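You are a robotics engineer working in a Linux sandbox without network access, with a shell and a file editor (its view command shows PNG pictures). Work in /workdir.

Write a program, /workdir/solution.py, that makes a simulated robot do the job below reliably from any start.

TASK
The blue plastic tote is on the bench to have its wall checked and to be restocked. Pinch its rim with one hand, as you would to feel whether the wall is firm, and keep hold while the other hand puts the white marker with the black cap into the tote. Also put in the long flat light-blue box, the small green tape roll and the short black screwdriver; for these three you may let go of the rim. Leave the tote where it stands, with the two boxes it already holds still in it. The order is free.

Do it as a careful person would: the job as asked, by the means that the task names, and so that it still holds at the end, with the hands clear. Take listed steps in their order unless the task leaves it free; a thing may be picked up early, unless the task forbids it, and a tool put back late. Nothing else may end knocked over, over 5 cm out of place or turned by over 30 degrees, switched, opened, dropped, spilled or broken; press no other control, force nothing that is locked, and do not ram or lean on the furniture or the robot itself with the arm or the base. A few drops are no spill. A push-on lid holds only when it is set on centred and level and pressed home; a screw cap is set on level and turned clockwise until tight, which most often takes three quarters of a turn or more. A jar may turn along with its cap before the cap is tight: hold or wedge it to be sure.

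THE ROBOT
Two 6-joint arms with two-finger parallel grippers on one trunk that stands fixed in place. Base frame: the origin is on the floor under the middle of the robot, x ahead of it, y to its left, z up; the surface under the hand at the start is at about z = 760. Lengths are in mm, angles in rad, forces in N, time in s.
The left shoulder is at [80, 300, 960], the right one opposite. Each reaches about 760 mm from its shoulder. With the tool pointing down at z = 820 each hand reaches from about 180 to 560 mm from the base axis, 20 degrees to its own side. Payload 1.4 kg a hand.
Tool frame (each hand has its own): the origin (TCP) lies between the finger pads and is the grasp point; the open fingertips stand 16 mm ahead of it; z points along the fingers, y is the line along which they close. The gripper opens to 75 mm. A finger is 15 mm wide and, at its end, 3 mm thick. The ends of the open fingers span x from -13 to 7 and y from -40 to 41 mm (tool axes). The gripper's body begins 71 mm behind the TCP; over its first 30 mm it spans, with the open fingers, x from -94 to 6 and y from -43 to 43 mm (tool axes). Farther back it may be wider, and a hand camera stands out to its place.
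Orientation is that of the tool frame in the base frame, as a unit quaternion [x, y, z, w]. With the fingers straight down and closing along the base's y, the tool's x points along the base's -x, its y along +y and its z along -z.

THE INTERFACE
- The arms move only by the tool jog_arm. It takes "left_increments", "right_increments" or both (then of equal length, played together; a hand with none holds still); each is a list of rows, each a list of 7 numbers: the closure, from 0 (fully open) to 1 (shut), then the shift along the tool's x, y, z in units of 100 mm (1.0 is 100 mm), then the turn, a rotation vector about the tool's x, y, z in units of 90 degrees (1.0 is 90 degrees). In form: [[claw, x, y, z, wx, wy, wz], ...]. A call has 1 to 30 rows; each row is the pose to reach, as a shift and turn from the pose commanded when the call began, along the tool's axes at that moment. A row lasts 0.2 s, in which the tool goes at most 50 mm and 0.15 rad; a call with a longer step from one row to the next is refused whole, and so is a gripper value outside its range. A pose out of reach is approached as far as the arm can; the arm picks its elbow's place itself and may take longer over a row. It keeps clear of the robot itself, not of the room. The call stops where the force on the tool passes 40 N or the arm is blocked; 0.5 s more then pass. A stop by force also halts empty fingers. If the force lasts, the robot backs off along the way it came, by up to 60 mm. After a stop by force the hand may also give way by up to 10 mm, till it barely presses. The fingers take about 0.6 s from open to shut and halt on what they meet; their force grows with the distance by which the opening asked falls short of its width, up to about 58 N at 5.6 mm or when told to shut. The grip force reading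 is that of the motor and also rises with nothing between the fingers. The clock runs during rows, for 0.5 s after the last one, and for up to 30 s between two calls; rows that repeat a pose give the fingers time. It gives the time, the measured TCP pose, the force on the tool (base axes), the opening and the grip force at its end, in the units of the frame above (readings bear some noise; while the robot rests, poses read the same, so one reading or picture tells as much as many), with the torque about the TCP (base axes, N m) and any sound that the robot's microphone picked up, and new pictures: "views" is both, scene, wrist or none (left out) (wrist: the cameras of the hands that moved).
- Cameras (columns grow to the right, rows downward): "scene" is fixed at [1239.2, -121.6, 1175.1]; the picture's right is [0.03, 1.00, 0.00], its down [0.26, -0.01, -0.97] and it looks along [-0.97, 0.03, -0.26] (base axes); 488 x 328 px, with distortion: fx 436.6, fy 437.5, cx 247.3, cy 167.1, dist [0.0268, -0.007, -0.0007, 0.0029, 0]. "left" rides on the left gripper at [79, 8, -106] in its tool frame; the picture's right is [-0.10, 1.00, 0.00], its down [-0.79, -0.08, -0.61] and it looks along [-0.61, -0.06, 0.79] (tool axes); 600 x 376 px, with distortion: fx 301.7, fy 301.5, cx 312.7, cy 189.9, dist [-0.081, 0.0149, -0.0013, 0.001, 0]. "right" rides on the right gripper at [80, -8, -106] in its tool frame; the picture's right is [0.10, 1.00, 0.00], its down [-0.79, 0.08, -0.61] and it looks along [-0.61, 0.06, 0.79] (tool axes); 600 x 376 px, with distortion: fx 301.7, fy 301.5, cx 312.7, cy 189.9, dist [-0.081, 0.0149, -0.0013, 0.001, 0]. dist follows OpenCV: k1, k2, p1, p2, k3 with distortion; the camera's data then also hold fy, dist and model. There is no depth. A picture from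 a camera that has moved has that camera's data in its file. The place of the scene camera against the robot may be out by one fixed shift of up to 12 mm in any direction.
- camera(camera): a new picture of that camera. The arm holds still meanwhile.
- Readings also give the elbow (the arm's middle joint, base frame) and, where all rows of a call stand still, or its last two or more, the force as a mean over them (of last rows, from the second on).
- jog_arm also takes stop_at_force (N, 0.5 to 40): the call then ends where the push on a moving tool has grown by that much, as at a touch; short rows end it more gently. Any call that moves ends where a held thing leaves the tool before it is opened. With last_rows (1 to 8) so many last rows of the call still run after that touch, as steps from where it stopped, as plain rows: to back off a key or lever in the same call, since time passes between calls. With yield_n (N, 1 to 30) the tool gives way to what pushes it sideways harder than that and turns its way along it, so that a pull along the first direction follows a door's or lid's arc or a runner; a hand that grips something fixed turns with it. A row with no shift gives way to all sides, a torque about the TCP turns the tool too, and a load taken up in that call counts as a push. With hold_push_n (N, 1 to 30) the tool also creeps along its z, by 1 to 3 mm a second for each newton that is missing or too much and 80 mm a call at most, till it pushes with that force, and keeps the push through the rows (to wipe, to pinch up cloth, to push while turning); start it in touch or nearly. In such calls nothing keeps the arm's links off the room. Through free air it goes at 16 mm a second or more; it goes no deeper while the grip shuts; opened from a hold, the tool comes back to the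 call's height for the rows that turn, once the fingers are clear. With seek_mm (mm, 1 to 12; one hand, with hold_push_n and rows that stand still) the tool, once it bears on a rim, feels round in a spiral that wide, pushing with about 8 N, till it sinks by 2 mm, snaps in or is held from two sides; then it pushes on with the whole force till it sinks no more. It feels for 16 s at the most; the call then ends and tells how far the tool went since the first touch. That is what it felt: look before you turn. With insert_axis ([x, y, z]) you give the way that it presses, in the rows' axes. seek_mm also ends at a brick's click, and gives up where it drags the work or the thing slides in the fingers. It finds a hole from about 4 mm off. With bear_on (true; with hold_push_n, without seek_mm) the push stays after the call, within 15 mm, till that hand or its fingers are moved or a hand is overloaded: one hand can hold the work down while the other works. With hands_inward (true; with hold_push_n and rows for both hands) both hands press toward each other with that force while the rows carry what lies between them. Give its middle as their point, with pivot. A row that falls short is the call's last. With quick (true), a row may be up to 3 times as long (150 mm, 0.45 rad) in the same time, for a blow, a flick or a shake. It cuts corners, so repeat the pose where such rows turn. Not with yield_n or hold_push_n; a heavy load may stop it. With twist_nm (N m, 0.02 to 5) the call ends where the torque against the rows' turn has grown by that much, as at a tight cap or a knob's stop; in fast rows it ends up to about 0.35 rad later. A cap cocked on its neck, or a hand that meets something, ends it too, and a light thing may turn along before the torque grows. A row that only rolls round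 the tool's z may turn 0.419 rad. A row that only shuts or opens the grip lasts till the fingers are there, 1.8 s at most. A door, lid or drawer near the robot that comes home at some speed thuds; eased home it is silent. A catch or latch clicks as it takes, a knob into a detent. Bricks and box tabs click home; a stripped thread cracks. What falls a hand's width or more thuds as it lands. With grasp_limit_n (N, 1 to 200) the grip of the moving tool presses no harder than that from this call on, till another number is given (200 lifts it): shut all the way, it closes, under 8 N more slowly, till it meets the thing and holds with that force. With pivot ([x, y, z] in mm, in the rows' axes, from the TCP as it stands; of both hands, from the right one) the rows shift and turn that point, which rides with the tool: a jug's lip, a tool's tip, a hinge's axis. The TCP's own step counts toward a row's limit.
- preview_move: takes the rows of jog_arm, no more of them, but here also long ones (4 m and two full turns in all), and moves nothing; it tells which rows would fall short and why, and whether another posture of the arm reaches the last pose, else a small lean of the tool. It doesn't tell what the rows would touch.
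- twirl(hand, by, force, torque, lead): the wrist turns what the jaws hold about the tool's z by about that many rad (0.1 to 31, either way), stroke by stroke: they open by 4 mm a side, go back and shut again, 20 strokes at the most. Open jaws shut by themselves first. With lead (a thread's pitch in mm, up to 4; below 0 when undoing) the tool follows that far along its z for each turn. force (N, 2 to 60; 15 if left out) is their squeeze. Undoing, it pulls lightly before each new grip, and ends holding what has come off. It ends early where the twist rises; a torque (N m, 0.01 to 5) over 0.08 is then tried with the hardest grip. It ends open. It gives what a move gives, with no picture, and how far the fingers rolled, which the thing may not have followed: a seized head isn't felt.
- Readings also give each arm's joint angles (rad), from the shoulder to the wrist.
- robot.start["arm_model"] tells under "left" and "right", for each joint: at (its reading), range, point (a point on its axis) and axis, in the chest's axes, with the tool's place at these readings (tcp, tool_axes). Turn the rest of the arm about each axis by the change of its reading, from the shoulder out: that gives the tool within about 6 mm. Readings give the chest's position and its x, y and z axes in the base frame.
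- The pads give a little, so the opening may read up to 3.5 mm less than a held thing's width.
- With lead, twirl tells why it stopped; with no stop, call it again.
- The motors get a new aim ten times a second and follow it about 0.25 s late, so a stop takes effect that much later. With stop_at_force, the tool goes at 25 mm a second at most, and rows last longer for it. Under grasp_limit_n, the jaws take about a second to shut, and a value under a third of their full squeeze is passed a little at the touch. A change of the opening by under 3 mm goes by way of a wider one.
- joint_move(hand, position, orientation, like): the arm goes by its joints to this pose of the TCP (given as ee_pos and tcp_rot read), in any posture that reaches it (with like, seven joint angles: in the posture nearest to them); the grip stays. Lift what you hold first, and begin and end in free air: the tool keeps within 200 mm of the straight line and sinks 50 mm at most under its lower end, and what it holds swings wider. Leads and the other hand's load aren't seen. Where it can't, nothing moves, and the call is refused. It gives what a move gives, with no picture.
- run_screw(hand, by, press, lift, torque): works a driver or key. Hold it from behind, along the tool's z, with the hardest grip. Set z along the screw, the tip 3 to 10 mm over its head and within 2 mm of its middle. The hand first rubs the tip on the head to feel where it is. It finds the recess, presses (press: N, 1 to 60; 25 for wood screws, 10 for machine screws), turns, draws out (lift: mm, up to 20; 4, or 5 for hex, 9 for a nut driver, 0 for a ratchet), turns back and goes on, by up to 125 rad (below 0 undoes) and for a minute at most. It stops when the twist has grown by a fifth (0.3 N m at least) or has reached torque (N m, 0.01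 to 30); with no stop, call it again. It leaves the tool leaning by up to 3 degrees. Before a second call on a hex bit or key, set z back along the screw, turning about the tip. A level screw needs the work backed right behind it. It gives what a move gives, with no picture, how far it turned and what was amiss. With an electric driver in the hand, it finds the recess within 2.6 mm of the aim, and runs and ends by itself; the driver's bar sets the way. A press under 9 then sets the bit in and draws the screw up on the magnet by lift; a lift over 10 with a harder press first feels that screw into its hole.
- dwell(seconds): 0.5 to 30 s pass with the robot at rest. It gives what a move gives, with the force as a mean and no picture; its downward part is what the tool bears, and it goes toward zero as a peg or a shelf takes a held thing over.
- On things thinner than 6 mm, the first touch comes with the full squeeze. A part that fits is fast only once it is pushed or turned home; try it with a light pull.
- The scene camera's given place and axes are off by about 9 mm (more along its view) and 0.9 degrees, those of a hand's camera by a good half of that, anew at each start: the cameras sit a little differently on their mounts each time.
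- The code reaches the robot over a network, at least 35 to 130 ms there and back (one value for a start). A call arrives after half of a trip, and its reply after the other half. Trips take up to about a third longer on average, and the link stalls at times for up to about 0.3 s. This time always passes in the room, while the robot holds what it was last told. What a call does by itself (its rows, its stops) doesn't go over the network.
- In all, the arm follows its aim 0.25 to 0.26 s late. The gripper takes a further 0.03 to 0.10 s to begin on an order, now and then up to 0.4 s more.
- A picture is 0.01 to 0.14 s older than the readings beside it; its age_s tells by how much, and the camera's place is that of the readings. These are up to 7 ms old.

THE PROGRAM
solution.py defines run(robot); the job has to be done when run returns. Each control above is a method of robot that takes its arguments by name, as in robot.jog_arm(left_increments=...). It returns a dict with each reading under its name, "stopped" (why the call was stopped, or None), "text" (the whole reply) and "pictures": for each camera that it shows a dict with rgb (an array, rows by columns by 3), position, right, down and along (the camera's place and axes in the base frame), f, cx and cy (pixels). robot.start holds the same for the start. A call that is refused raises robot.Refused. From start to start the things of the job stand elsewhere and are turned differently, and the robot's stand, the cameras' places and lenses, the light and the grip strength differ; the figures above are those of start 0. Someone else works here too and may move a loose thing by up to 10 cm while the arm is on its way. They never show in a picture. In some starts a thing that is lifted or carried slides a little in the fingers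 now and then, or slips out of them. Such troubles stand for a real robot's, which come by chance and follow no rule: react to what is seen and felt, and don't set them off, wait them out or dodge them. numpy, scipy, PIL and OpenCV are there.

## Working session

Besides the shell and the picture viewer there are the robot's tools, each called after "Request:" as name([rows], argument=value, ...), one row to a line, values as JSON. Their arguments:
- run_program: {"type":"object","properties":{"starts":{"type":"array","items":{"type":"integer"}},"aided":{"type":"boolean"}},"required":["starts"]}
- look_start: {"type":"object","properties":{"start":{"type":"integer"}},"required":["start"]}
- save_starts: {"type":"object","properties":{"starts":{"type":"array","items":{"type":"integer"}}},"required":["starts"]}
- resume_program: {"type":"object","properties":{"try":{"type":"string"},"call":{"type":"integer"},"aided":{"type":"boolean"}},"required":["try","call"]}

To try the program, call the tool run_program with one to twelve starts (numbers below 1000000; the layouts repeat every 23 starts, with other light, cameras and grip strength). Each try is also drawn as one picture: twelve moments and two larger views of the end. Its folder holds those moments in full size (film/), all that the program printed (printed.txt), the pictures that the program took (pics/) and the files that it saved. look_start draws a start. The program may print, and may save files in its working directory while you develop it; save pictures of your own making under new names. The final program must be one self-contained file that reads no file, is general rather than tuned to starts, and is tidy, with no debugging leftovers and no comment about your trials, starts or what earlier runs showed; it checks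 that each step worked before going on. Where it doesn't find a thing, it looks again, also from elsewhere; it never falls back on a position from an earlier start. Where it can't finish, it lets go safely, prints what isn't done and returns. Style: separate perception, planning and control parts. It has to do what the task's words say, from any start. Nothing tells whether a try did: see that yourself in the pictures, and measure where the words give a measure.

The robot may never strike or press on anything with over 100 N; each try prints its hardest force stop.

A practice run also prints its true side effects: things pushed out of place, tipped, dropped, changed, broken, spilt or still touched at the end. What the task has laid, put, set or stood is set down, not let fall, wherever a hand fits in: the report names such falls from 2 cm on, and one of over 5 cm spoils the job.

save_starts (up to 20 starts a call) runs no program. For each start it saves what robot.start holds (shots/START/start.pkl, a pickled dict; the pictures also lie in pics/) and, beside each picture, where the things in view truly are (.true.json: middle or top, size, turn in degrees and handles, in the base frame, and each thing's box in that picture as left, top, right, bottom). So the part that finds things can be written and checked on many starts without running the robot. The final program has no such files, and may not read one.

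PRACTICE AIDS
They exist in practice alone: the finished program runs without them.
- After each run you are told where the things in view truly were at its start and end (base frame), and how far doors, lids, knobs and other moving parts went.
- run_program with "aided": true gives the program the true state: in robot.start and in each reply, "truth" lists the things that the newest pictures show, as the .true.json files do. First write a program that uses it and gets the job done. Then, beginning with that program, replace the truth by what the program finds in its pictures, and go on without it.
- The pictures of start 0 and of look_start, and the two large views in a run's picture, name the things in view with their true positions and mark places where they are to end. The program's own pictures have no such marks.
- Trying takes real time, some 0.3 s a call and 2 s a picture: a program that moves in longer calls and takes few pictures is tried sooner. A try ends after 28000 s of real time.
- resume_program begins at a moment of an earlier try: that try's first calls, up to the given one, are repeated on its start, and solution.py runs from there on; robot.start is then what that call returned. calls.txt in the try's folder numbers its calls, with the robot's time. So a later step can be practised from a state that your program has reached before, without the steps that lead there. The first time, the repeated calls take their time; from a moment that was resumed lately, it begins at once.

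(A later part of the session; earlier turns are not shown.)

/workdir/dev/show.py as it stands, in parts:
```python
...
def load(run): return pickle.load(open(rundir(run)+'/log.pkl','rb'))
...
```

Request:
run_program(starts=[200,201,202,203,204,205,206,207,208,209,210,211])

```text
start 200: the program ran to its end; ended at 247 s after 159 calls; force stops 0; side effects: none; picture: runs/016_start200/film.png
truly, at the start (base frame, mm): marker pen middle [545.0, -221.0, 769.0], turned 166.0 degrees; blue tote middle [445.0, -16.0, 804.0], turned 62.0 degrees; nozzle strip box middle [444.0, 204.0, 770.0], turned 12.0 degrees; insulating tape middle [527.0, 502.0, 769.0], turned 155.0 degrees; stubby screwdriver middle [368.0, -242.0, 776.0], turned -134.0 degrees; lint-free foam pad middle [635.0, -325.0, 776.0]; filter box middle [416.0, -49.0, 795.0], turned 152.0 degrees; tool drawer middle [480.0, 360.0, 609.0], slid to 0.0 (shut 0.0, open 340.0); swab box middle [465.0, 22.0, 795.0], turned 152.0 degrees; blue print button middle [685.0, -212.0, 788.0], slid to -0.0 (shut 0.0, open 4.0); ink cartridge middle [727.0, 260.0, 835.0], turned -90.0 degrees; cartridge drawer middle [480.0, -90.0, 609.0], slid to 0.0 (shut 0.0, open 340.0); proof printer power switch middle [750.0, -212.0, 790.0], turned to 90.0 degrees (shut 0.0, open 90.0); bench scale middle [720.0, -470.0, 769.0], turned -90.0 degrees; lab beaker middle [770.0, -330.0, 807.0], turned -90.0 degrees; proof head middle [792.0, 260.0, 865.0], slid to 0.0 (shut 0.0, open 350.0)
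truly, at the end (base frame, mm): marker pen middle [464.0, -27.0, 834.0], turned 152.0 degrees; blue tote middle [445.0, -16.0, 804.0], turned 62.0 degrees; nozzle strip box middle [465.0, 28.0, 836.0], turned -28.0 degrees; insulating tape middle [364.0, -30.0, 835.0], turned 15.0 degrees; stubby screwdriver middle [468.0, -74.0, 842.0], turned 153.0 degrees; filter box middle [416.0, -52.0, 795.0], turned 151.0 degrees; swab box middle [465.0, 22.0, 795.0], turned 152.0 degrees; lint-free foam pad middle [635.0, -325.0, 776.0]; tool drawer middle [480.0, 360.0, 609.0], slid to 0.0 (shut 0.0, open 340.0)
truly, parts that move: tool drawer slides from 0 (shut) to 340 (open) mm: 0 at the start, 0 to 0 on the way, 0 at the end; blue print button slides from 0 (shut) to 4 (open) mm: -0 at the start, -0 to -0 on the way, -0 at the end; cartridge drawer slides from 0 (shut) to 340 (open) mm: 0 at the start, 0 to 0 on the way, 0 at the end; proof printer power switch turns from 0 (shut) to 90 (open) degrees: 90 at the start, 90 to 90 on the way, 90 at the end; proof head slides from 0 (shut) to 350 (open) mm: 0 at the start, 0 to 0 on the way, 0 at the end; tape drawer slides from 0 (shut) to 340 (open) mm: 0 at the start, 0 to 0 on the way, 0 at the end; bench scale tare button slides from 0 (shut) to 2 (open) mm: -0 at the start, -0 to -0 on the way, -0 at the end
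screwdriver: it has slipped out of the fingers
The marker is in the tote.
The light-blue box is in the tote.
The tape roll is in the tote.
The screwdriver is in the tote.

start 201: the program ran to its end; ended at 284 s after 185 calls; force stops 0; side effects: none; picture: runs/016_start201/film.png
truly, at the start (base frame, mm): marker pen middle [434.0, -154.0, 769.0], turned -176.0 degrees; blue tote middle [477.0, 61.0, 804.0], turned 173.0 degrees; nozzle strip box middle [478.0, 394.0, 770.0], turned 97.0 degrees; insulating tape middle [565.0, 487.0, 769.0], turned 177.0 degrees; stubby screwdriver middle [595.0, -414.0, 776.0], turned 148.0 degrees; swab box middle [434.0, 66.0, 795.0], turned -97.0 degrees; filter box middle [519.0, 46.0, 795.0], turned -97.0 degrees; lint-free foam pad middle [685.0, -275.0, 776.0]; tool drawer middle [530.0, 410.0, 609.0], slid to 0.0 (shut 0.0, open 340.0); bench scale tare button middle [684.0, -475.0, 779.0], slid to -0.0 (shut 0.0, open 2.0); tape drawer middle [530.0, -490.0, 609.0], slid to 0.0 (shut 0.0, open 340.0); blue print button middle [735.0, -162.0, 788.0], slid to -0.0 (shut 0.0, open 4.0); ink cartridge middle [777.0, 310.0, 835.0], turned -90.0 degrees; rubber stamp middle [680.0, -565.0, 799.0], turned -90.0 degrees; cartridge drawer middle [530.0, -40.0, 609.0], slid to 0.0 (shut 0.0, open 340.0); bench scale middle [770.0, -420.0, 769.0], turned -90.0 degrees
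truly, at the end (base frame, mm): marker pen middle [473.0, 41.0, 834.0], turned -97.0 degrees; blue tote middle [477.0, 61.0, 804.0], turned 173.0 degrees; nozzle strip box middle [428.0, 69.0, 836.0], turned -97.0 degrees; insulating tape middle [534.0, 119.0, 835.0], turned 173.0 degrees; stubby screwdriver middle [523.0, 13.0, 842.0], turned -96.0 degrees; swab box middle [434.0, 66.0, 795.0], turned -97.0 degrees; filter box middle [519.0, 46.0, 795.0], turned -97.0 degrees; lint-free foam pad middle [685.0, -275.0, 776.0]
truly, parts that move: tool drawer slides from 0 (shut) to 340 (open) mm: 0 at the start, 0 to 0 on the way, 0 at the end; bench scale tare button slides from 0 (shut) to 2 (open) mm: -0 at the start, -0 to -0 on the way, -0 at the end; tape drawer slides from 0 (shut) to 340 (open) mm: 0 at the start, 0 to 0 on the way, 0 at the end; blue print button slides from 0 (shut) to 4 (open) mm: -0 at the start, -0 to -0 on the way, -0 at the end; cartridge drawer slides from 0 (shut) to 340 (open) mm: 0 at the start, 0 to 0 on the way, 0 at the end; proof printer power switch turns from 0 (shut) to 90 (open) degrees: 90 at the start, 90 to 90 on the way, 90 at the end; proof head slides from 0 (shut) to 350 (open) mm: 0 at the start, 0 to 0 on the way, 0 at the end
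screwdriver: the screwdriver isn't seen where it was
screwdriver: it has slipped out of the fingers
The marker is in the tote.
The light-blue box is in the tote.
The tape roll is in the tote.
The screwdriver is in the tote.

start 202: the program ran to its end; ended at 219 s after 133 calls; force stops 0; side effects: none; picture: runs/016_start202/film.png
truly, at the start (base frame, mm): marker pen middle [354.0, -273.0, 769.0], turned 80.0 degrees; blue tote middle [441.0, -49.0, 804.0], turned 107.0 degrees; nozzle strip box middle [592.0, 326.0, 770.0], turned 94.0 degrees; insulating tape middle [424.0, 460.0, 769.0], turned -57.0 degrees; stubby screwdriver middle [440.0, -280.0, 776.0], turned 69.0 degrees; filter box middle [444.0, -93.0, 795.0], turned -163.0 degrees; lint-free foam pad middle [635.0, -325.0, 776.0]; swab box middle [428.0, -8.0, 795.0], turned -163.0 degrees; blue print button middle [685.0, -212.0, 788.0], slid to -0.0 (shut 0.0, open 4.0); ink cartridge middle [727.0, 260.0, 835.0], turned -90.0 degrees; bench scale tare button middle [634.0, -525.0, 779.0], slid to -0.0 (shut 0.0, open 2.0); cartridge drawer middle [480.0, -90.0, 609.0], slid to 0.0 (shut 0.0, open 340.0); proof printer power switch middle [750.0, -212.0, 790.0], turned to 90.0 degrees (shut 0.0, open 90.0); bench scale middle [720.0, -470.0, 769.0], turned -90.0 degrees; lab beaker middle [770.0, -330.0, 807.0], turned -90.0 degrees; proof head middle [792.0, 260.0, 865.0], slid to 0.0 (shut 0.0, open 350.0)
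truly, at the end (base frame, mm): marker pen middle [422.0, -57.0, 834.0], turned 17.0 degrees; blue tote middle [442.0, -49.0, 804.0], turned 107.0 degrees; nozzle strip box middle [423.0, -5.0, 836.0], turned -163.0 degrees; insulating tape middle [390.0, -115.0, 835.0], turned -151.0 degrees; stubby screwdriver middle [492.0, -70.0, 842.0], turned 46.0 degrees; filter box middle [445.0, -93.0, 795.0], turned -163.0 degrees; swab box middle [429.0, -10.0, 795.0], turned -164.0 degrees; lint-free foam pad middle [635.0, -325.0, 776.0]; tool drawer middle [480.0, 360.0, 609.0], slid to 0.0 (shut 0.0, open 340.0)
truly, parts that move: blue print button slides from 0 (shut) to 4 (open) mm: -0 at the start, -0 to -0 on the way, -0 at the end; bench scale tare button slides from 0 (shut) to 2 (open) mm: -0 at the start, -0 to -0 on the way, -0 at the end; cartridge drawer slides from 0 (shut) to 340 (open) mm: 0 at the start, 0 to 0 on the way, 0 at the end; proof printer power switch turns from 0 (shut) to 90 (open) degrees: 90 at the start, 90 to 90 on the way, 90 at the end; proof head slides from 0 (shut) to 350 (open) mm: 0 at the start, 0 to 0 on the way, 0 at the end; tape drawer slides from 0 (shut) to 340 (open) mm: 0 at the start, 0 to 0 on the way, 0 at the end; tool drawer slides from 0 (shut) to 340 (open) mm: 0 at the start, 0 to 0 on the way, 0 at the end
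The marker is in the tote.
The light-blue box is in the tote.
The tape roll is in the tote.
The screwdriver is in the tote.

start 203: the program ran to its end; ended at 222 s after 132 calls; force stops 0; side effects: none; picture: runs/016_start203/film.png
truly, at the start (base frame, mm): marker pen middle [469.0, -383.0, 769.0], turned -3.0 degrees; blue tote middle [499.0, -78.0, 804.0], turned 13.0 degrees; nozzle strip box middle [371.0, 249.0, 770.0], turned -101.0 degrees; insulating tape middle [487.0, 377.0, 769.0], turned -169.0 degrees; stubby screwdriver middle [472.0, -495.0, 776.0], turned -84.0 degrees; filter box middle [455.0, -78.0, 795.0], turned 103.0 degrees; lint-free foam pad middle [635.0, -375.0, 776.0]; swab box middle [541.0, -68.0, 795.0], turned 103.0 degrees; tool drawer middle [480.0, 310.0, 609.0], slid to 0.0 (shut 0.0, open 340.0); blue print button middle [685.0, -262.0, 788.0], slid to -0.0 (shut 0.0, open 4.0); cartridge drawer middle [480.0, -140.0, 609.0], slid to 0.0 (shut 0.0, open 340.0); ink cartridge middle [727.0, 210.0, 835.0], turned -90.0 degrees; proof printer power switch middle [750.0, -262.0, 790.0], turned to 90.0 degrees (shut 0.0, open 90.0); bench scale tare button middle [634.0, -575.0, 779.0], slid to -0.0 (shut 0.0, open 2.0); lab beaker middle [770.0, -380.0, 807.0], turned -90.0 degrees; proof head middle [792.0, 210.0, 865.0], slid to 0.0 (shut 0.0, open 350.0)
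truly, at the end (base frame, mm): marker pen middle [505.0, -94.0, 834.0], turned 103.0 degrees; blue tote middle [499.0, -78.0, 804.0], turned 13.0 degrees; nozzle strip box middle [450.0, -86.0, 836.0], turned 103.0 degrees; insulating tape middle [534.0, -2.0, 835.0], turned 168.0 degrees; stubby screwdriver middle [571.0, -102.0, 842.0], turned 98.0 degrees; filter box middle [455.0, -78.0, 795.0], turned 103.0 degrees; lint-free foam pad middle [635.0, -375.0, 776.0]; swab box middle [543.0, -65.0, 795.0], turned 103.0 degrees; tool drawer middle [480.0, 310.0, 609.0], slid to 0.0 (shut 0.0, open 340.0); blue print button middle [685.0, -262.0, 788.0], slid to -0.0 (shut 0.0, open 4.0)
truly, parts that move: tool drawer slides from 0 (shut) to 340 (open) mm: 0 at the start, 0 to 0 on the way, 0 at the end; blue print button slides from 0 (shut) to 4 (open) mm: -0 at the start, -0 to -0 on the way, -0 at the end; cartridge drawer slides from 0 (shut) to 340 (open) mm: 0 at the start, 0 to 0 on the way, 0 at the end; proof printer power switch turns from 0 (shut) to 90 (open) degrees: 90 at the start, 90 to 90 on the way, 90 at the end; bench scale tare button slides from 0 (shut) to 2 (open) mm: -0 at the start, -0 to -0 on the way, -0 at the end; proof head slides from 0 (shut) to 350 (open) mm: 0 at the start, 0 to 0 on the way, 0 at the end; tape drawer slides from 0 (shut) to 340 (open) mm: 0 at the start, 0 to 0 on the way, 0 at the end; cleaner spray bottle trigger turns from 0 (shut) to 20 (open) degrees: -0 at the start, -0 to -0 on the way, -0 at the end
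The marker is in the tote.
The light-blue box is in the tote.
The tape roll is in the tote.
The screwdriver is in the tote.

start 204: the program ran to its end; ended at 297 s after 195 calls; force stops 0; side effects: none; picture: runs/016_start204/film.png
truly, at the start (base frame, mm): marker pen middle [494.0, -205.0, 769.0], turned -11.0 degrees; blue tote middle [416.0, -35.0, 804.0], turned -89.0 degrees; nozzle strip box middle [490.0, 268.0, 770.0], turned 75.0 degrees; insulating tape middle [335.0, 346.0, 769.0], turned -121.0 degrees; stubby screwdriver middle [503.0, -455.0, 776.0], turned -109.0 degrees; lint-free foam pad middle [585.0, -325.0, 776.0]; swab box middle [417.0, -78.0, 795.0], turned 1.0 degrees; blue print button middle [635.0, -212.0, 788.0], slid to -0.0 (shut 0.0, open 4.0); ink cartridge middle [677.0, 260.0, 835.0], turned -90.0 degrees; filter box middle [425.0, 8.0, 795.0], turned 1.0 degrees; bench scale tare button middle [584.0, -525.0, 779.0], slid to -0.0 (shut 0.0, open 2.0); proof printer power switch middle [700.0, -212.0, 790.0], turned to 90.0 degrees (shut 0.0, open 90.0); lab beaker middle [720.0, -330.0, 807.0], turned -90.0 degrees; bench scale middle [670.0, -470.0, 769.0], turned -90.0 degrees; proof head middle [742.0, 260.0, 865.0], slid to 0.0 (shut 0.0, open 350.0); rubber stamp middle [580.0, -615.0, 799.0], turned -90.0 degrees
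truly, at the end (base frame, mm): marker pen middle [440.0, -34.0, 834.0], turned 1.0 degrees; blue tote middle [416.0, -35.0, 804.0], turned -89.0 degrees; nozzle strip box middle [413.0, 11.0, 836.0], turned 1.0 degrees; insulating tape middle [350.0, -83.0, 835.0], turned 145.0 degrees; stubby screwdriver middle [460.0, -83.0, 842.0], turned 1.0 degrees; swab box middle [417.0, -74.0, 795.0], turned 1.0 degrees; lint-free foam pad middle [585.0, -325.0, 776.0]; filter box middle [426.0, 8.0, 795.0], turned 1.0 degrees; tool drawer middle [430.0, 360.0, 609.0], slid to 0.0 (shut 0.0, open 340.0); bench scale tare button middle [584.0, -525.0, 779.0], slid to -0.0 (shut 0.0, open 2.0); blue print button middle [635.0, -212.0, 788.0], slid to -0.0 (shut 0.0, open 4.0); ink cartridge middle [677.0, 260.0, 835.0], turned -90.0 degrees
truly, parts that move: blue print button slides from 0 (shut) to 4 (open) mm: -0 at the start, -0 to -0 on the way, -0 at the end; bench scale tare button slides from 0 (shut) to 2 (open) mm: -0 at the start, -0 to -0 on the way, -0 at the end; proof printer power switch turns from 0 (shut) to 90 (open) degrees: 90 at the start, 90 to 90 on the way, 90 at the end; proof head slides from 0 (shut) to 350 (open) mm: 0 at the start, 0 to 0 on the way, 0 at the end; tool drawer slides from 0 (shut) to 340 (open) mm: 0 at the start, 0 to 0 on the way, 0 at the end; cartridge drawer slides from 0 (shut) to 340 (open) mm: 0 at the start, 0 to 0 on the way, 0 at the end; tape drawer slides from 0 (shut) to 340 (open) mm: 0 at the start, 0 to 0 on the way, 0 at the end
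tape roll: it has slipped out of the fingers
The marker is in the tote.
The light-blue box is in the tote.
The tape roll is in the tote.
The screwdriver is in the tote.

start 205: the program ran to its end; ended at 196 s after 131 calls; force stops 0; side effects: none; picture: runs/016_start205/film.png
truly, at the start (base frame, mm): marker pen middle [414.0, -228.0, 769.0], turned 151.0 degrees; blue tote middle [432.0, -3.0, 804.0], turned -19.0 degrees; nozzle strip box middle [512.0, 322.0, 770.0], turned 99.0 degrees; insulating tape middle [386.0, 483.0, 769.0], turned -134.0 degrees; stubby screwdriver middle [466.0, -355.0, 776.0], turned 36.0 degrees; lint-free foam pad middle [635.0, -275.0, 776.0]; filter box middle [395.0, 21.0, 795.0], turned 71.0 degrees; swab box middle [473.0, -17.0, 795.0], turned 71.0 degrees; blue print button middle [685.0, -162.0, 788.0], slid to -0.0 (shut 0.0, open 4.0); bench scale middle [720.0, -420.0, 769.0], turned -90.0 degrees; rubber stamp middle [630.0, -565.0, 799.0], turned -90.0 degrees; lab beaker middle [770.0, -280.0, 807.0], turned -90.0 degrees; cartridge drawer middle [480.0, -40.0, 609.0], slid to 0.0 (shut 0.0, open 340.0); proof printer power switch middle [750.0, -162.0, 790.0], turned to 90.0 degrees (shut 0.0, open 90.0); proof head middle [792.0, 310.0, 865.0], slid to 0.0 (shut 0.0, open 350.0); proof sheet middle [740.0, 130.0, 782.0], its own corners [[686.0, 203.0, 782.0], [689.0, 55.0, 782.0], [794.0, 57.0, 782.0], [791.0, 205.0, 782.0]], 100% lying open
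truly, at the end (base frame, mm): marker pen middle [424.0, -23.0, 834.0], turned -109.0 degrees; blue tote middle [432.0, -4.0, 804.0], turned -19.0 degrees; nozzle strip box middle [386.0, 13.0, 836.0], turned 71.0 degrees; insulating tape middle [499.0, 41.0, 835.0], turned -153.0 degrees; stubby screwdriver middle [462.0, -62.0, 842.0], turned 70.0 degrees; filter box middle [395.0, 20.0, 795.0], turned 71.0 degrees; lint-free foam pad middle [635.0, -275.0, 776.0]; swab box middle [473.0, -17.0, 795.0], turned 71.0 degrees; bench scale tare button middle [634.0, -475.0, 779.0], slid to -0.0 (shut 0.0, open 2.0); tool drawer middle [480.0, 410.0, 609.0], slid to 0.0 (shut 0.0, open 340.0)
truly, parts that move: blue print button slides from 0 (shut) to 4 (open) mm: -0 at the start, -0 to -0 on the way, -0 at the end; cartridge drawer slides from 0 (shut) to 340 (open) mm: 0 at the start, 0 to 0 on the way, 0 at the end; proof printer power switch turns from 0 (shut) to 90 (open) degrees: 90 at the start, 90 to 90 on the way, 90 at the end; proof head slides from 0 (shut) to 350 (open) mm: 0 at the start, 0 to 0 on the way, 0 at the end; tape drawer slides from 0 (shut) to 340 (open) mm: 0 at the start, 0 to 0 on the way, 0 at the end; bench scale tare button slides from 0 (shut) to 2 (open) mm: -0 at the start, -0 to -0 on the way, -0 at the end; tool drawer slides from 0 (shut) to 340 (open) mm: 0 at the start, 0 to 0 on the way, 0 at the end
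The marker is in the tote.
The light-blue box is in the tote.
The tape roll is in the tote.
The screwdriver is in the tote.

start 206: the program ran to its end; ended at 228 s after 146 calls; force stops 0; side effects: none; picture: runs/016_start206/film.png
truly, at the start (base frame, mm): marker pen middle [400.0, -180.0, 769.0], turned -8.0 degrees; blue tote middle [417.0, 16.0, 804.0], turned -14.0 degrees; nozzle strip box middle [531.0, 397.0, 770.0], turned -67.0 degrees; insulating tape middle [413.0, 378.0, 769.0], turned -76.0 degrees; stubby screwdriver middle [461.0, -363.0, 776.0], turned -104.0 degrees; lint-free foam pad middle [635.0, -275.0, 776.0]; filter box middle [378.0, 36.0, 795.0], turned 76.0 degrees; bench scale tare button middle [634.0, -475.0, 779.0], slid to -0.0 (shut 0.0, open 2.0); swab box middle [459.0, 5.0, 795.0], turned 76.0 degrees; blue print button middle [685.0, -162.0, 788.0], slid to -0.0 (shut 0.0, open 4.0); ink cartridge middle [727.0, 310.0, 835.0], turned -90.0 degrees; bench scale middle [720.0, -420.0, 769.0], turned -90.0 degrees; rubber stamp middle [630.0, -565.0, 799.0], turned -90.0 degrees; lab beaker middle [770.0, -280.0, 807.0], turned -90.0 degrees; cartridge drawer middle [480.0, -40.0, 609.0], slid to 0.0 (shut 0.0, open 340.0); proof printer power switch middle [750.0, -162.0, 790.0], turned to 90.0 degrees (shut 0.0, open 90.0)
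truly, at the end (base frame, mm): marker pen middle [414.0, -2.0, 834.0], turned 76.0 degrees; blue tote middle [417.0, 16.0, 804.0], turned -14.0 degrees; nozzle strip box middle [370.0, 31.0, 836.0], turned -105.0 degrees; insulating tape middle [479.0, 66.0, 835.0], turned -89.0 degrees; stubby screwdriver middle [449.0, -40.0, 842.0], turned 75.0 degrees; filter box middle [378.0, 36.0, 795.0], turned 76.0 degrees; lint-free foam pad middle [635.0, -275.0, 776.0]; swab box middle [459.0, 5.0, 795.0], turned 76.0 degrees; bench scale tare button middle [634.0, -475.0, 779.0], slid to -0.0 (shut 0.0, open 2.0)
truly, parts that move: bench scale tare button slides from 0 (shut) to 2 (open) mm: -0 at the start, -0 to -0 on the way, -0 at the end; blue print button slides from 0 (shut) to 4 (open) mm: -0 at the start, -0 to -0 on the way, -0 at the end; cartridge drawer slides from 0 (shut) to 340 (open) mm: 0 at the start, 0 to 0 on the way, 0 at the end; proof printer power switch turns from 0 (shut) to 90 (open) degrees: 90 at the start, 90 to 90 on the way, 90 at the end; tape drawer slides from 0 (shut) to 340 (open) mm: 0 at the start, 0 to 0 on the way, 0 at the end; tool drawer slides from 0 (shut) to 340 (open) mm: 0 at the start, 0 to 0 on the way, 0 at the end; proof head slides from 0 (shut) to 350 (open) mm: 0 at the start, 0 to 0 on the way, 0 at the end
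screwdriver: the screwdriver isn't seen where it was
The marker is in the tote.
The light-blue box is in the tote.
The tape roll is in the tote.
The screwdriver is in the tote.

start 207: the program ran to its end; ended at 211 s after 134 calls; force stops 0; side effects: none; picture: runs/016_start207/film.png
truly, at the start (base frame, mm): marker pen middle [432.0, -302.0, 769.0], turned 20.0 degrees; blue tote middle [455.0, -116.0, 804.0], turned 77.0 degrees; nozzle strip box middle [526.0, 177.0, 770.0], turned 100.0 degrees; insulating tape middle [405.0, 265.0, 769.0], turned -84.0 degrees; stubby screwdriver middle [498.0, -407.0, 776.0], turned -164.0 degrees; filter box middle [435.0, -156.0, 795.0], turned 167.0 degrees; swab box middle [465.0, -74.0, 795.0], turned 167.0 degrees; lint-free foam pad middle [635.0, -375.0, 776.0]; blue print button middle [685.0, -262.0, 788.0], slid to -0.0 (shut 0.0, open 4.0); cartridge drawer middle [480.0, -140.0, 609.0], slid to 0.0 (shut 0.0, open 340.0); ink cartridge middle [727.0, 210.0, 835.0], turned -90.0 degrees; proof printer power switch middle [750.0, -262.0, 790.0], turned to 90.0 degrees (shut 0.0, open 90.0); bench scale tare button middle [634.0, -575.0, 779.0], slid to -0.0 (shut 0.0, open 2.0); lab beaker middle [770.0, -380.0, 807.0], turned -90.0 degrees; proof head middle [792.0, 210.0, 865.0], slid to 0.0 (shut 0.0, open 350.0); bench scale middle [720.0, -520.0, 769.0], turned -90.0 degrees
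truly, at the end (base frame, mm): marker pen middle [464.0, -182.0, 835.0], turned -13.0 degrees; blue tote middle [455.0, -118.0, 804.0], turned 77.0 degrees; nozzle strip box middle [461.0, -65.0, 836.0], turned 166.0 degrees; insulating tape middle [387.0, -114.0, 835.0], turned -159.0 degrees; stubby screwdriver middle [497.0, -139.0, 842.0], turned 167.0 degrees; filter box middle [434.0, -157.0, 795.0], turned 167.0 degrees; swab box middle [465.0, -76.0, 795.0], turned 167.0 degrees; lint-free foam pad middle [635.0, -375.0, 776.0]; tool drawer middle [480.0, 310.0, 609.0], slid to 0.0 (shut 0.0, open 340.0)
truly, parts that move: blue print button slides from 0 (shut) to 4 (open) mm: -0 at the start, -0 to -0 on the way, -0 at the end; cartridge drawer slides from 0 (shut) to 340 (open) mm: 0 at the start, 0 to 0 on the way, 0 at the end; proof printer power switch turns from 0 (shut) to 90 (open) degrees: 90 at the start, 90 to 90 on the way, 90 at the end; bench scale tare button slides from 0 (shut) to 2 (open) mm: -0 at the start, -0 to -0 on the way, -0 at the end; proof head slides from 0 (shut) to 350 (open) mm: 0 at the start, 0 to 0 on the way, 0 at the end; tape drawer slides from 0 (shut) to 340 (open) mm: 0 at the start, 0 to 0 on the way, 0 at the end; tool drawer slides from 0 (shut) to 340 (open) mm: 0 at the start, 0 to 0 on the way, 0 at the end
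The marker is in the tote.
The light-blue box is in the tote.
The tape roll is in the tote.
The screwdriver is in the tote.

start 208: the program ran to its end; ended at 213 s after 136 calls; force stops 0; side effects: none; picture: runs/016_start208/film.png
truly, at the start (base frame, mm): marker pen middle [529.0, -230.0, 769.0], turned -10.0 degrees; blue tote middle [412.0, -37.0, 804.0], turned -176.0 degrees; nozzle strip box middle [447.0, 221.0, 770.0], turned -155.0 degrees; insulating tape middle [572.0, 449.0, 769.0], turned 113.0 degrees; stubby screwdriver middle [503.0, -348.0, 776.0], turned 114.0 degrees; lint-free foam pad middle [635.0, -325.0, 776.0]; swab box middle [369.0, -40.0, 795.0], turned -86.0 degrees; filter box middle [456.0, -44.0, 795.0], turned -86.0 degrees; blue print button middle [685.0, -212.0, 788.0], slid to -0.0 (shut 0.0, open 4.0); ink cartridge middle [727.0, 260.0, 835.0], turned -90.0 degrees; cartridge drawer middle [480.0, -90.0, 609.0], slid to 0.0 (shut 0.0, open 340.0); proof printer power switch middle [750.0, -212.0, 790.0], turned to 90.0 degrees (shut 0.0, open 90.0); bench scale middle [720.0, -470.0, 769.0], turned -90.0 degrees; lab beaker middle [770.0, -330.0, 807.0], turned -90.0 degrees; proof head middle [792.0, 260.0, 865.0], slid to 0.0 (shut 0.0, open 350.0); rubber stamp middle [630.0, -615.0, 799.0], turned -90.0 degrees
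truly, at the end (base frame, mm): marker pen middle [414.0, -55.0, 834.0], turned 93.0 degrees; blue tote middle [412.0, -38.0, 804.0], turned -176.0 degrees; nozzle strip box middle [362.0, -36.0, 836.0], turned 93.0 degrees; insulating tape middle [455.0, 31.0, 835.0], turned 111.0 degrees; stubby screwdriver middle [468.0, -72.0, 842.0], turned -88.0 degrees; swab box middle [369.0, -40.0, 795.0], turned -86.0 degrees; filter box middle [454.0, -45.0, 795.0], turned -87.0 degrees; lint-free foam pad middle [635.0, -325.0, 776.0]; tool drawer middle [480.0, 360.0, 609.0], slid to 0.0 (shut 0.0, open 340.0)
truly, parts that move: blue print button slides from 0 (shut) to 4 (open) mm: -0 at the start, -0 to -0 on the way, -0 at the end; cartridge drawer slides from 0 (shut) to 340 (open) mm: 0 at the start, 0 to 0 on the way, 0 at the end; proof printer power switch turns from 0 (shut) to 90 (open) degrees: 90 at the start, 90 to 90 on the way, 90 at the end; proof head slides from 0 (shut) to 350 (open) mm: 0 at the start, 0 to 0 on the way, 0 at the end; tape drawer slides from 0 (shut) to 340 (open) mm: 0 at the start, 0 to 0 on the way, 0 at the end; tool drawer slides from 0 (shut) to 340 (open) mm: 0 at the start, 0 to 0 on the way, 0 at the end; bench scale tare button slides from 0 (shut) to 2 (open) mm: -0 at the start, -0 to -0 on the way, -0 at the end
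The marker is in the tote.
The light-blue box is in the tote.
The tape roll is in the tote.
The screwdriver is in the tote.

start 209: the program ran to its end; ended at 207 s after 130 calls; force stops 0; side effects: none; picture: runs/016_start209/film.png
truly, at the start (base frame, mm): marker pen middle [390.0, -279.0, 769.0], turned -176.0 degrees; blue tote middle [436.0, 27.0, 804.0], turned -148.0 degrees; nozzle strip box middle [398.0, 342.0, 770.0], turned -33.0 degrees; insulating tape middle [604.0, 454.0, 769.0], turned -72.0 degrees; stubby screwdriver middle [463.0, -467.0, 776.0], turned 162.0 degrees; lint-free foam pad middle [635.0, -325.0, 776.0]; filter box middle [478.0, 41.0, 795.0], turned -58.0 degrees; swab box middle [399.0, 4.0, 795.0], turned -58.0 degrees; blue print button middle [685.0, -212.0, 788.0], slid to -0.0 (shut 0.0, open 4.0); ink cartridge middle [727.0, 260.0, 835.0], turned -90.0 degrees; bench scale tare button middle [634.0, -525.0, 779.0], slid to -0.0 (shut 0.0, open 2.0); cartridge drawer middle [480.0, -90.0, 609.0], slid to 0.0 (shut 0.0, open 340.0); proof printer power switch middle [750.0, -212.0, 790.0], turned to 90.0 degrees (shut 0.0, open 90.0); bench scale middle [720.0, -470.0, 769.0], turned -90.0 degrees; lab beaker middle [770.0, -330.0, 807.0], turned -90.0 degrees; proof head middle [792.0, 260.0, 865.0], slid to 0.0 (shut 0.0, open 350.0)
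truly, at the end (base frame, mm): marker pen middle [443.0, 10.0, 832.0], turned -58.0 degrees; blue tote middle [436.0, 27.0, 804.0], turned -148.0 degrees; nozzle strip box middle [474.0, 53.0, 836.0], turned -58.0 degrees; insulating tape middle [361.0, 58.0, 835.0], turned -55.0 degrees; stubby screwdriver middle [415.0, -31.0, 842.0], turned -59.0 degrees; filter box middle [478.0, 41.0, 795.0], turned -58.0 degrees; swab box middle [397.0, 3.0, 795.0], turned -59.0 degrees; lint-free foam pad middle [635.0, -325.0, 776.0]; tool drawer middle [480.0, 360.0, 609.0], slid to 0.0 (shut 0.0, open 340.0)
truly, parts that move: blue print button slides from 0 (shut) to 4 (open) mm: -0 at the start, -0 to -0 on the way, -0 at the end; bench scale tare button slides from 0 (shut) to 2 (open) mm: -0 at the start, -0 to -0 on the way, -0 at the end; cartridge drawer slides from 0 (shut) to 340 (open) mm: 0 at the start, 0 to 0 on the way, 0 at the end; proof printer power switch turns from 0 (shut) to 90 (open) degrees: 90 at the start, 90 to 90 on the way, 90 at the end; proof head slides from 0 (shut) to 350 (open) mm: 0 at the start, 0 to 0 on the way, 0 at the end; tape drawer slides from 0 (shut) to 340 (open) mm: 0 at the start, 0 to 0 on the way, 0 at the end; tool drawer slides from 0 (shut) to 340 (open) mm: 0 at the start, 0 to 0 on the way, 0 at the end
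The marker is in the tote.
The light-blue box is in the tote.
The tape roll is in the tote.
The screwdriver is in the tote.

start 210: the program ran to its end; ended at 224 s after 138 calls; force stops 0; side effects: none; picture: runs/016_start210/film.png
truly, at the start (base frame, mm): marker pen middle [352.0, -207.0, 769.0], turned -172.0 degrees; blue tote middle [419.0, -19.0, 804.0], turned -173.0 degrees; nozzle strip box middle [357.0, 250.0, 770.0], turned 47.0 degrees; insulating tape middle [462.0, 501.0, 769.0], turned -44.0 degrees; stubby screwdriver middle [456.0, -444.0, 776.0], turned 65.0 degrees; lint-free foam pad middle [585.0, -325.0, 776.0]; blue print button middle [635.0, -212.0, 788.0], slid to -0.0 (shut 0.0, open 4.0); ink cartridge middle [677.0, 260.0, 835.0], turned -90.0 degrees; swab box middle [376.0, -24.0, 795.0], turned -83.0 degrees; filter box middle [463.0, -24.0, 795.0], turned -83.0 degrees; bench scale tare button middle [584.0, -525.0, 779.0], slid to -0.0 (shut 0.0, open 2.0); proof printer power switch middle [700.0, -212.0, 790.0], turned to 90.0 degrees (shut 0.0, open 90.0); lab beaker middle [720.0, -330.0, 807.0], turned -90.0 degrees; bench scale middle [670.0, -470.0, 769.0], turned -90.0 degrees; proof head middle [742.0, 260.0, 865.0], slid to 0.0 (shut 0.0, open 350.0); rubber stamp middle [580.0, -615.0, 799.0], turned -90.0 degrees
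truly, at the end (base frame, mm): marker pen middle [419.0, -42.0, 834.0], turned -84.0 degrees; blue tote middle [419.0, -19.0, 804.0], turned -173.0 degrees; nozzle strip box middle [370.0, -17.0, 836.0], turned -84.0 degrees; insulating tape middle [458.0, 50.0, 835.0], turned -129.0 degrees; stubby screwdriver middle [472.0, -57.0, 842.0], turned -84.0 degrees; lint-free foam pad middle [585.0, -325.0, 776.0]; swab box middle [377.0, -24.0, 795.0], turned -83.0 degrees; bench scale tare button middle [584.0, -525.0, 779.0], slid to -0.0 (shut 0.0, open 2.0); filter box middle [460.0, -25.0, 795.0], turned -84.0 degrees; blue print button middle [635.0, -212.0, 788.0], slid to -0.0 (shut 0.0, open 4.0); ink cartridge middle [677.0, 260.0, 835.0], turned -90.0 degrees; rubber stamp middle [580.0, -615.0, 799.0], turned -90.0 degrees
truly, parts that move: blue print button slides from 0 (shut) to 4 (open) mm: -0 at the start, -0 to -0 on the way, -0 at the end; bench scale tare button slides from 0 (shut) to 2 (open) mm: -0 at the start, -0 to -0 on the way, -0 at the end; proof printer power switch turns from 0 (shut) to 90 (open) degrees: 90 at the start, 90 to 90 on the way, 90 at the end; proof head slides from 0 (shut) to 350 (open) mm: 0 at the start, 0 to 0 on the way, 0 at the end; tool drawer slides from 0 (shut) to 340 (open) mm: 0 at the start, 0 to 0 on the way, 0 at the end; cartridge drawer slides from 0 (shut) to 340 (open) mm: 0 at the start, 0 to 0 on the way, 0 at the end; tape drawer slides from 0 (shut) to 340 (open) mm: 0 at the start, 0 to 0 on the way, 0 at the end
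The marker is in the tote.
The light-blue box is in the tote.
The tape roll is in the tote.
The screwdriver is in the tote.

start 211: the program ran to its end; ended at 227 s after 149 calls; force stops 0; side effects: none; picture: runs/016_start211/film.png
truly, at the start (base frame, mm): marker pen middle [443.0, -242.0, 769.0], turned -20.0 degrees; blue tote middle [482.0, -71.0, 804.0], turned 99.0 degrees; nozzle strip box middle [436.0, 256.0, 770.0], turned 149.0 degrees; insulating tape middle [583.0, 402.0, 769.0], turned -64.0 degrees; stubby screwdriver middle [397.0, -360.0, 776.0], turned -100.0 degrees; filter box middle [479.0, -115.0, 795.0], turned -171.0 degrees; lint-free foam pad middle [635.0, -325.0, 776.0]; swab box middle [475.0, -29.0, 795.0], turned -171.0 degrees; blue print button middle [685.0, -212.0, 788.0], slid to -0.0 (shut 0.0, open 4.0); ink cartridge middle [727.0, 260.0, 835.0], turned -90.0 degrees; bench scale tare button middle [634.0, -525.0, 779.0], slid to -0.0 (shut 0.0, open 2.0); cartridge drawer middle [480.0, -90.0, 609.0], slid to 0.0 (shut 0.0, open 340.0); proof printer power switch middle [750.0, -212.0, 790.0], turned to 90.0 degrees (shut 0.0, open 90.0); bench scale middle [720.0, -470.0, 769.0], turned -90.0 degrees; lab beaker middle [770.0, -330.0, 807.0], turned -90.0 degrees; proof head middle [792.0, 260.0, 865.0], slid to 0.0 (shut 0.0, open 350.0)
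truly, at the end (base frame, mm): marker pen middle [514.0, -128.0, 835.0], turned 10.0 degrees; blue tote middle [483.0, -72.0, 804.0], turned 99.0 degrees; nozzle strip box middle [472.0, -26.0, 836.0], turned -171.0 degrees; insulating tape middle [421.0, -108.0, 835.0], turned -129.0 degrees; stubby screwdriver middle [529.0, -74.0, 842.0], turned 10.0 degrees; filter box middle [478.0, -119.0, 795.0], turned -171.0 degrees; swab box middle [476.0, -30.0, 795.0], turned -171.0 degrees; lint-free foam pad middle [635.0, -325.0, 776.0]; tool drawer middle [480.0, 360.0, 609.0], slid to 0.0 (shut 0.0, open 340.0)
truly, parts that move: blue print button slides from 0 (shut) to 4 (open) mm: -0 at the start, -0 to -0 on the way, -0 at the end; bench scale tare button slides from 0 (shut) to 2 (open) mm: -0 at the start, -0 to -0 on the way, -0 at the end; cartridge drawer slides from 0 (shut) to 340 (open) mm: 0 at the start, 0 to 0 on the way, 0 at the end; proof printer power switch turns from 0 (shut) to 90 (open) degrees: 90 at the start, 90 to 90 on the way, 90 at the end; proof head slides from 0 (shut) to 350 (open) mm: 0 at the start, 0 to 0 on the way, 0 at the end; tape drawer slides from 0 (shut) to 340 (open) mm: 0 at the start, 0 to 0 on the way, 0 at the end; tool drawer slides from 0 (shut) to 340 (open) mm: 0 at the start, 0 to 0 on the way, 0 at the end
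The marker is in the tote.
The light-blue box is in the tote.
The tape roll is in the tote.
The screwdriver is in the tote.
```

```bash
cd /workdir && ls runs/016_start204 runs/016_start204/film && head -c 1500 runs/016_start204/calls.txt; echo; sed -n 30,62p runs/016_start204/calls.txt | cut -c1-220
```

```text
runs/016_start204:
calls.txt
film
film.png
pics
printed.txt
solution.py

runs/016_start204/film:
00_0s.png
01_16s.png
02_51s.png
03_70s.png
04_87s.png
05_106s.png
06_131s.png
07_157s.png
08_186s.png
09_218s.png
10_263s.png
11_297s.png
1 1.0 s jog_arm
2 2.9 s jog_arm
3 3.7 s jog_arm
4 5.3 s jog_arm
5 6.2 s jog_arm
6 8.6 s jog_arm
7 9.5 s jog_arm
8 11.3 s jog_arm
9 12.2 s jog_arm
10 13.4 s jog_arm
11 14.6 s jog_arm
12 16.4 s jog_arm
13 17.3 s jog_arm
14 18.9 s jog_arm
15 19.7 s jog_arm
16 22.2 s jog_arm
17 23.0 s jog_arm
18 25.1 s jog_arm
19 25.9 s jog_arm
20 27.2 s jog_arm
21 46.3 s jog_arm
22 47.1 s jog_arm
23 48.6 s jog_arm
24 49.4 s jog_arm
25 50.5 s jog_arm
26 51.3 s jog_arm
27 52.8 s jog_arm
28 53.6 s jog_arm
29 54.6 s jog_arm
30 55.4 s jog_arm
31 58.7 s jog_arm
32 63.0 s jog_arm
33 63.8 s jog_arm
34 65.8 s jog_arm
35 66.7 s jog_arm
36 67.7 s jog_arm
37 68.5 s jog_arm
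38 69.8 s jog_arm
39 70.7 s jog_arm
40 71.6 s jog_arm
41 74.4 s jog_arm
42 76.1 s jog_arm
43 76.9 s jog_arm
44 77.8 s jog_arm
45 79.9 s jog_arm
46 80.7 s jog_arm
47 81.7 s jog_arm
48 82.6 s jog_arm
49 83.9 s jog_arm
50 84.9 s jog_arm
51 86.2 s jog_arm
52 87.4 s jog_arm
53 88.5 s jog_arm
54 89.5 s jog_arm
55 90.3 s jog_arm
56 92.0 s jog_arm
57 93.2 s jog_arm
58 96.5 s jog_arm
59 99.4 s jog_arm
60 103.0 s jog_arm
61 103.8 s jog_arm
62 105.6 s jog_arm
63 106.4 s jog_arm
64 107.5 s jog_arm
65 108.3 s jog_arm
66 109.1 s jog_arm
67 110.4 s jog_arm
68 111.2 s jog_arm
69 112.3 s jog_arm
70 113.1 s jog_arm
71 115.6 s jog_arm
72 117.2 s jog_arm
73 118.0 s jog_arm
74 118.9 s jog_arm
75 122.0 s jog_arm
76 122.8 s jog_arm
77 123.9 s jog_arm
78 124.7 s jog_arm
79 125.9 s jog_arm
80 126.9 s jog_arm
81 127.8 s jog_arm
82 129.0 s jog_arm
83 130.3 s jog_ar
30 55.4 s jog_arm
31 58.7 s jog_arm
32 63.0 s jog_arm
33 63.8 s jog_arm
34 65.8 s jog_arm
35 66.7 s jog_arm
36 67.7 s jog_arm
37 68.5 s jog_arm
38 69.8 s jog_arm
39 70.7 s jog_arm
40 71.6 s jog_arm
41 74.4 s jog_arm
42 76.1 s jog_arm
43 76.9 s jog_arm
44 77.8 s jog_arm
45 79.9 s jog_arm
46 80.7 s jog_arm
47 81.7 s jog_arm
48 82.6 s jog_arm
49 83.9 s jog_arm
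50 84.9 s jog_arm
51 86.2 s jog_arm
52 87.4 s jog_arm
53 88.5 s jog_arm
54 89.5 s jog_arm
55 90.3 s jog_arm
56 92.0 s jog_arm
57 93.2 s jog_arm
58 96.5 s jog_arm
59 99.4 s jog_arm
60 103.0 s jog_arm
61 103.8 s jog_arm
62 105.6 s jog_arm
```

View /workdir/runs/016_start204/film.png

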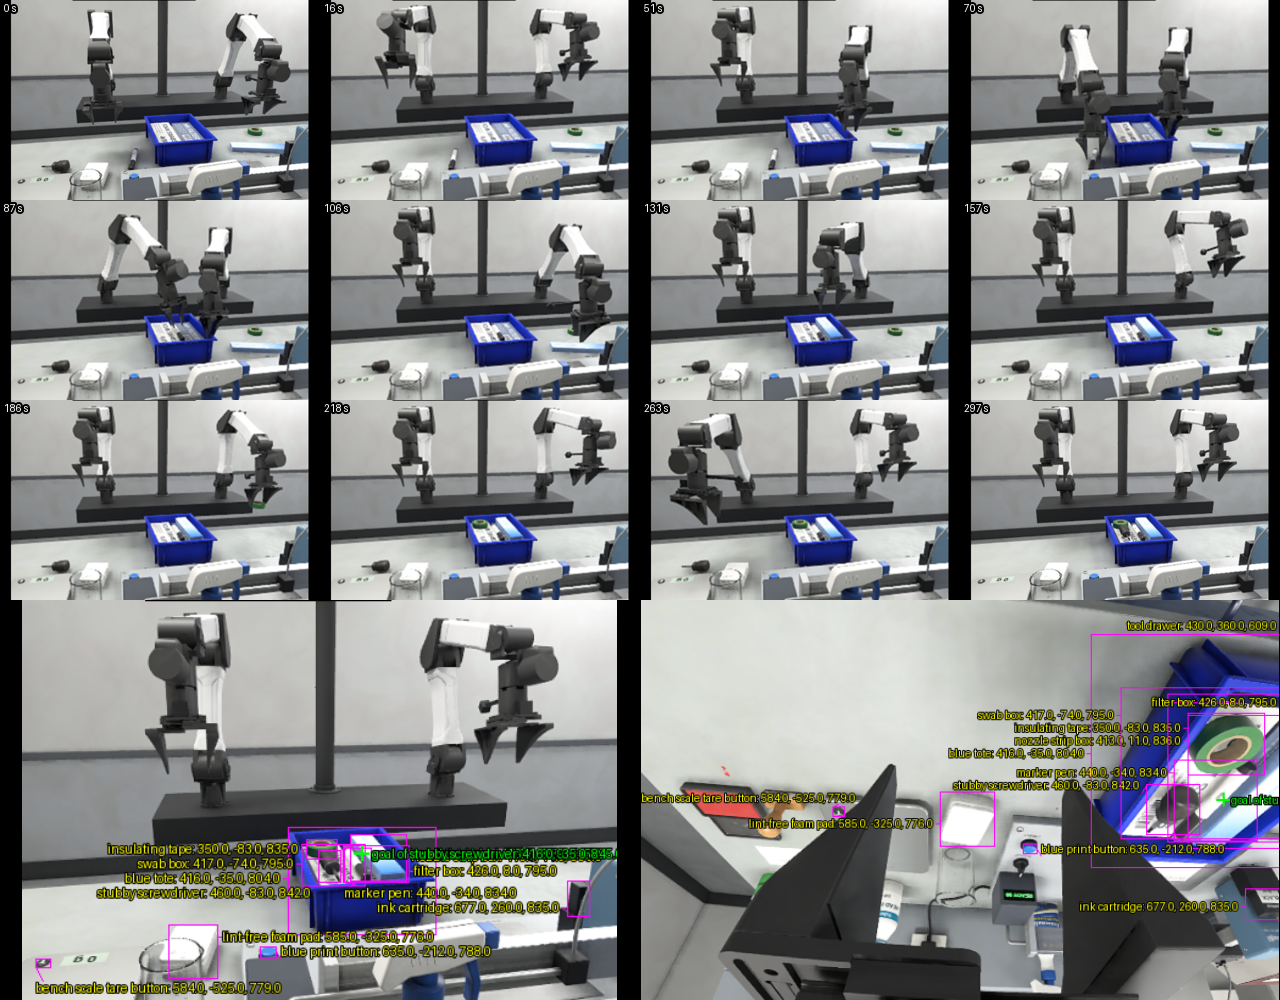

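```bash
cd /workdir && cat > dev/mont.py <<'E'
import glob,sys,numpy as np
from PIL import Image,ImageDraw
run=sys.argv[1]; idx=[int(a) for a in sys.argv[2:]]
tiles=[]
for d in sorted(glob.glob(f'runs/{run}_*')):
    fs=sorted(glob.glob(d+'/film/*.png'))
    for i in idx:
        im=Image.open(fs[i]).convert('RGB'); W,H=im.size
        im=im.crop((int(W*.27),int(H*.25),int(W*.80),int(H*.88))).resize((390,310),Image.LANCZOS)
        ImageDraw.Draw(im).text((4,4),d[-3:]+' '+fs[i].split('_')[-1][:-4],fill=(255,0,0)); tiles.append(np.array(im))
while len(tiles)%4: tiles.append(tiles[0]*0)
Image.fromarray(np.vstack([np.hstack(tiles[i:i+4]) for i in range(0,len(tiles),4)])).save('dev/m.png')
E
python dev/mont.py 016 4; for d in runs/016_*; do ls $d/film | sed -n 4,6p | tr '\n' ' '; echo; done
```

```text
03_67s.png 04_84s.png 05_101s.png 
03_69s.png 04_87s.png 05_108s.png 
03_63s.png 04_79s.png 05_97s.png 
03_74s.png 04_85s.png 05_103s.png 
03_70s.png 04_87s.png 05_106s.png 
03_54s.png 04_73s.png 05_85s.png 
03_67s.png 04_78s.png 05_95s.png 
03_64s.png 04_83s.png 05_94s.png 
03_60s.png 04_79s.png 05_92s.png 
03_68s.png 04_79s.png 05_92s.png 
03_69s.png 04_81s.png 05_99s.png 
03_65s.png 04_82s.png 05_95s.png 
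```

View /workdir/dev/m.png

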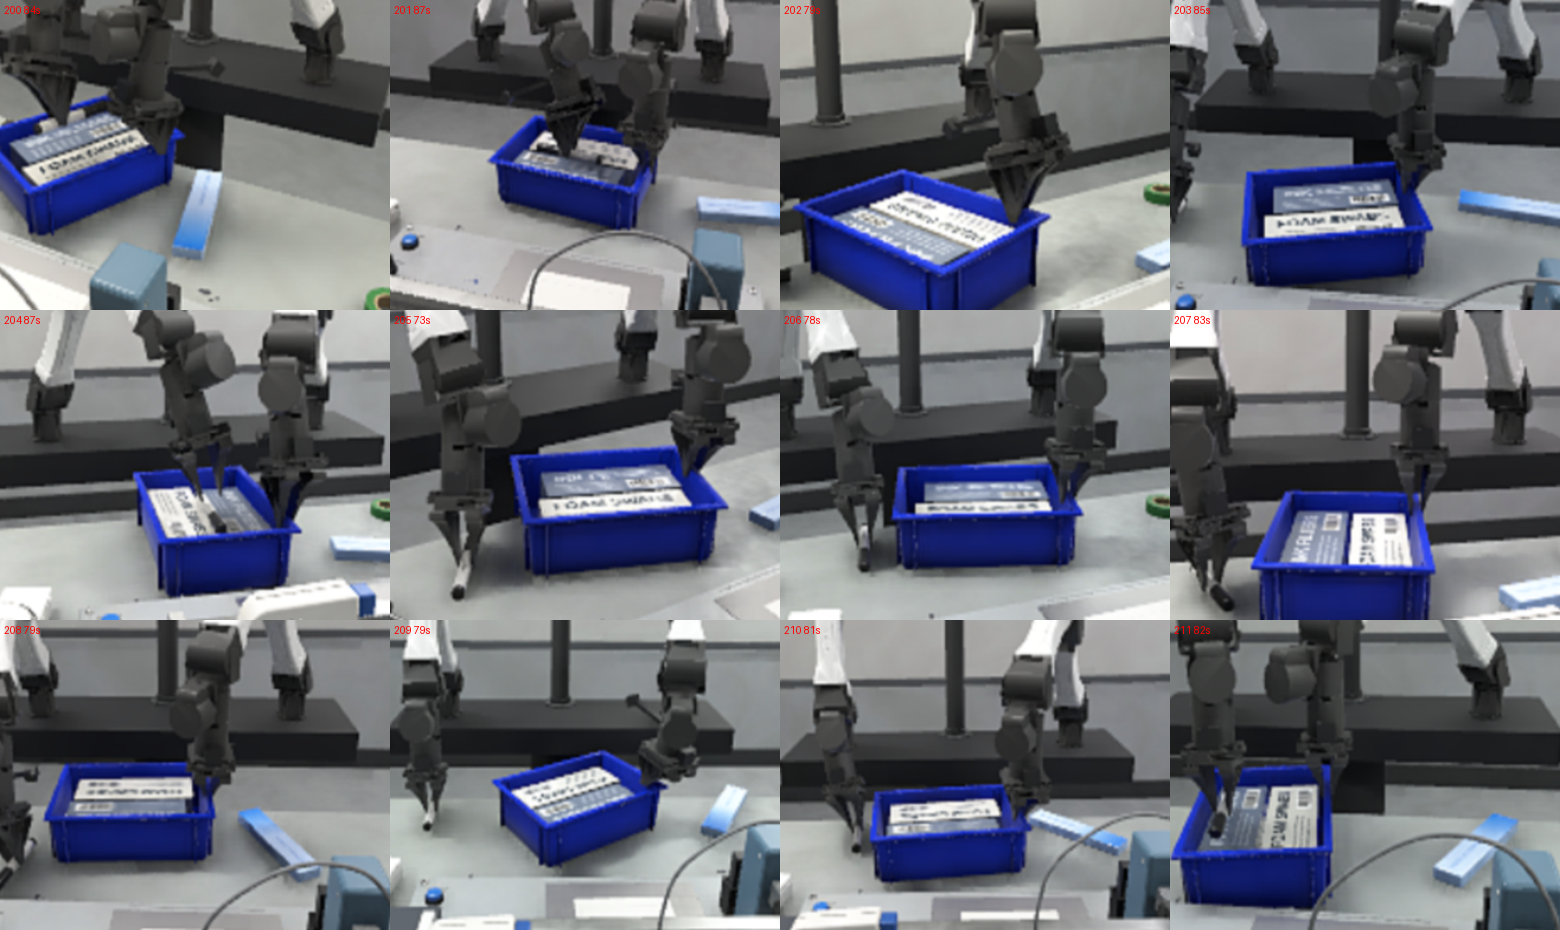

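```bash
cd /workdir && python - <<'E'
import pickle,glob,numpy as np
for d in sorted(glob.glob('runs/015_*')):
    calls=pickle.load(open(d+'/log.pkl','rb'))['calls']
    i0=next(i for i,(k,r) in enumerate(calls) if k.get('grasp_limit_n')==15)
    i1=next(i for i,(k,r) in enumerate(calls) if i>i0 and 'left_increments' in k)
    g=[r['left_finger_gap'] for k,r in calls[i0:i1]]; f=[r['left_finger_force'] for k,r in calls[i0:i1]]
    held=[i for i in range(i0,i1) if calls[i][1]['right_finger_force']>5]
    print(d[-3:],f'pinch {calls[i0][1]["time_s"]:.0f}-{calls[i1-1][1]["time_s"]:.0f}s gap {min(g)}-{max(g)} force {min(f)}-{max(f)} | marker held {calls[held[0]][1]["time_s"]:.0f}-{calls[held[-1]][1]["time_s"]:.0f}s')
E
cmp solution.py dev/final_v1.py && echo same
```

```text
145 pinch 63-99s gap 11.5-11.6 force 19.8-20.8 | marker held 83-94s
148 pinch 60-96s gap 11.2-11.8 force 19.5-21.3 | marker held 78-91s
149 pinch 62-98s gap 11.3-11.4 force 21.0-22.1 | marker held 82-92s
150 pinch 61-95s gap 11.5-11.6 force 23.0-24.4 | marker held 77-89s
151 pinch 69-109s gap 11.4-11.4 force 20.0-20.9 | marker held 89-104s
152 pinch 69-105s gap 11.2-11.3 force 20.6-21.6 | marker held 89-100s
155 pinch 58-95s gap 11.3-11.4 force 21.6-23.5 | marker held 78-90s
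157 pinch 70-108s gap 11.1-11.5 force 20.7-22.4 | marker held 90-103s
172 pinch 62-97s gap 11.5-11.6 force 22.1-23.3 | marker held 81-92s
180 pinch 68-100s gap 11.3-11.3 force 21.1-22.7 | marker held 84-95s
same
```

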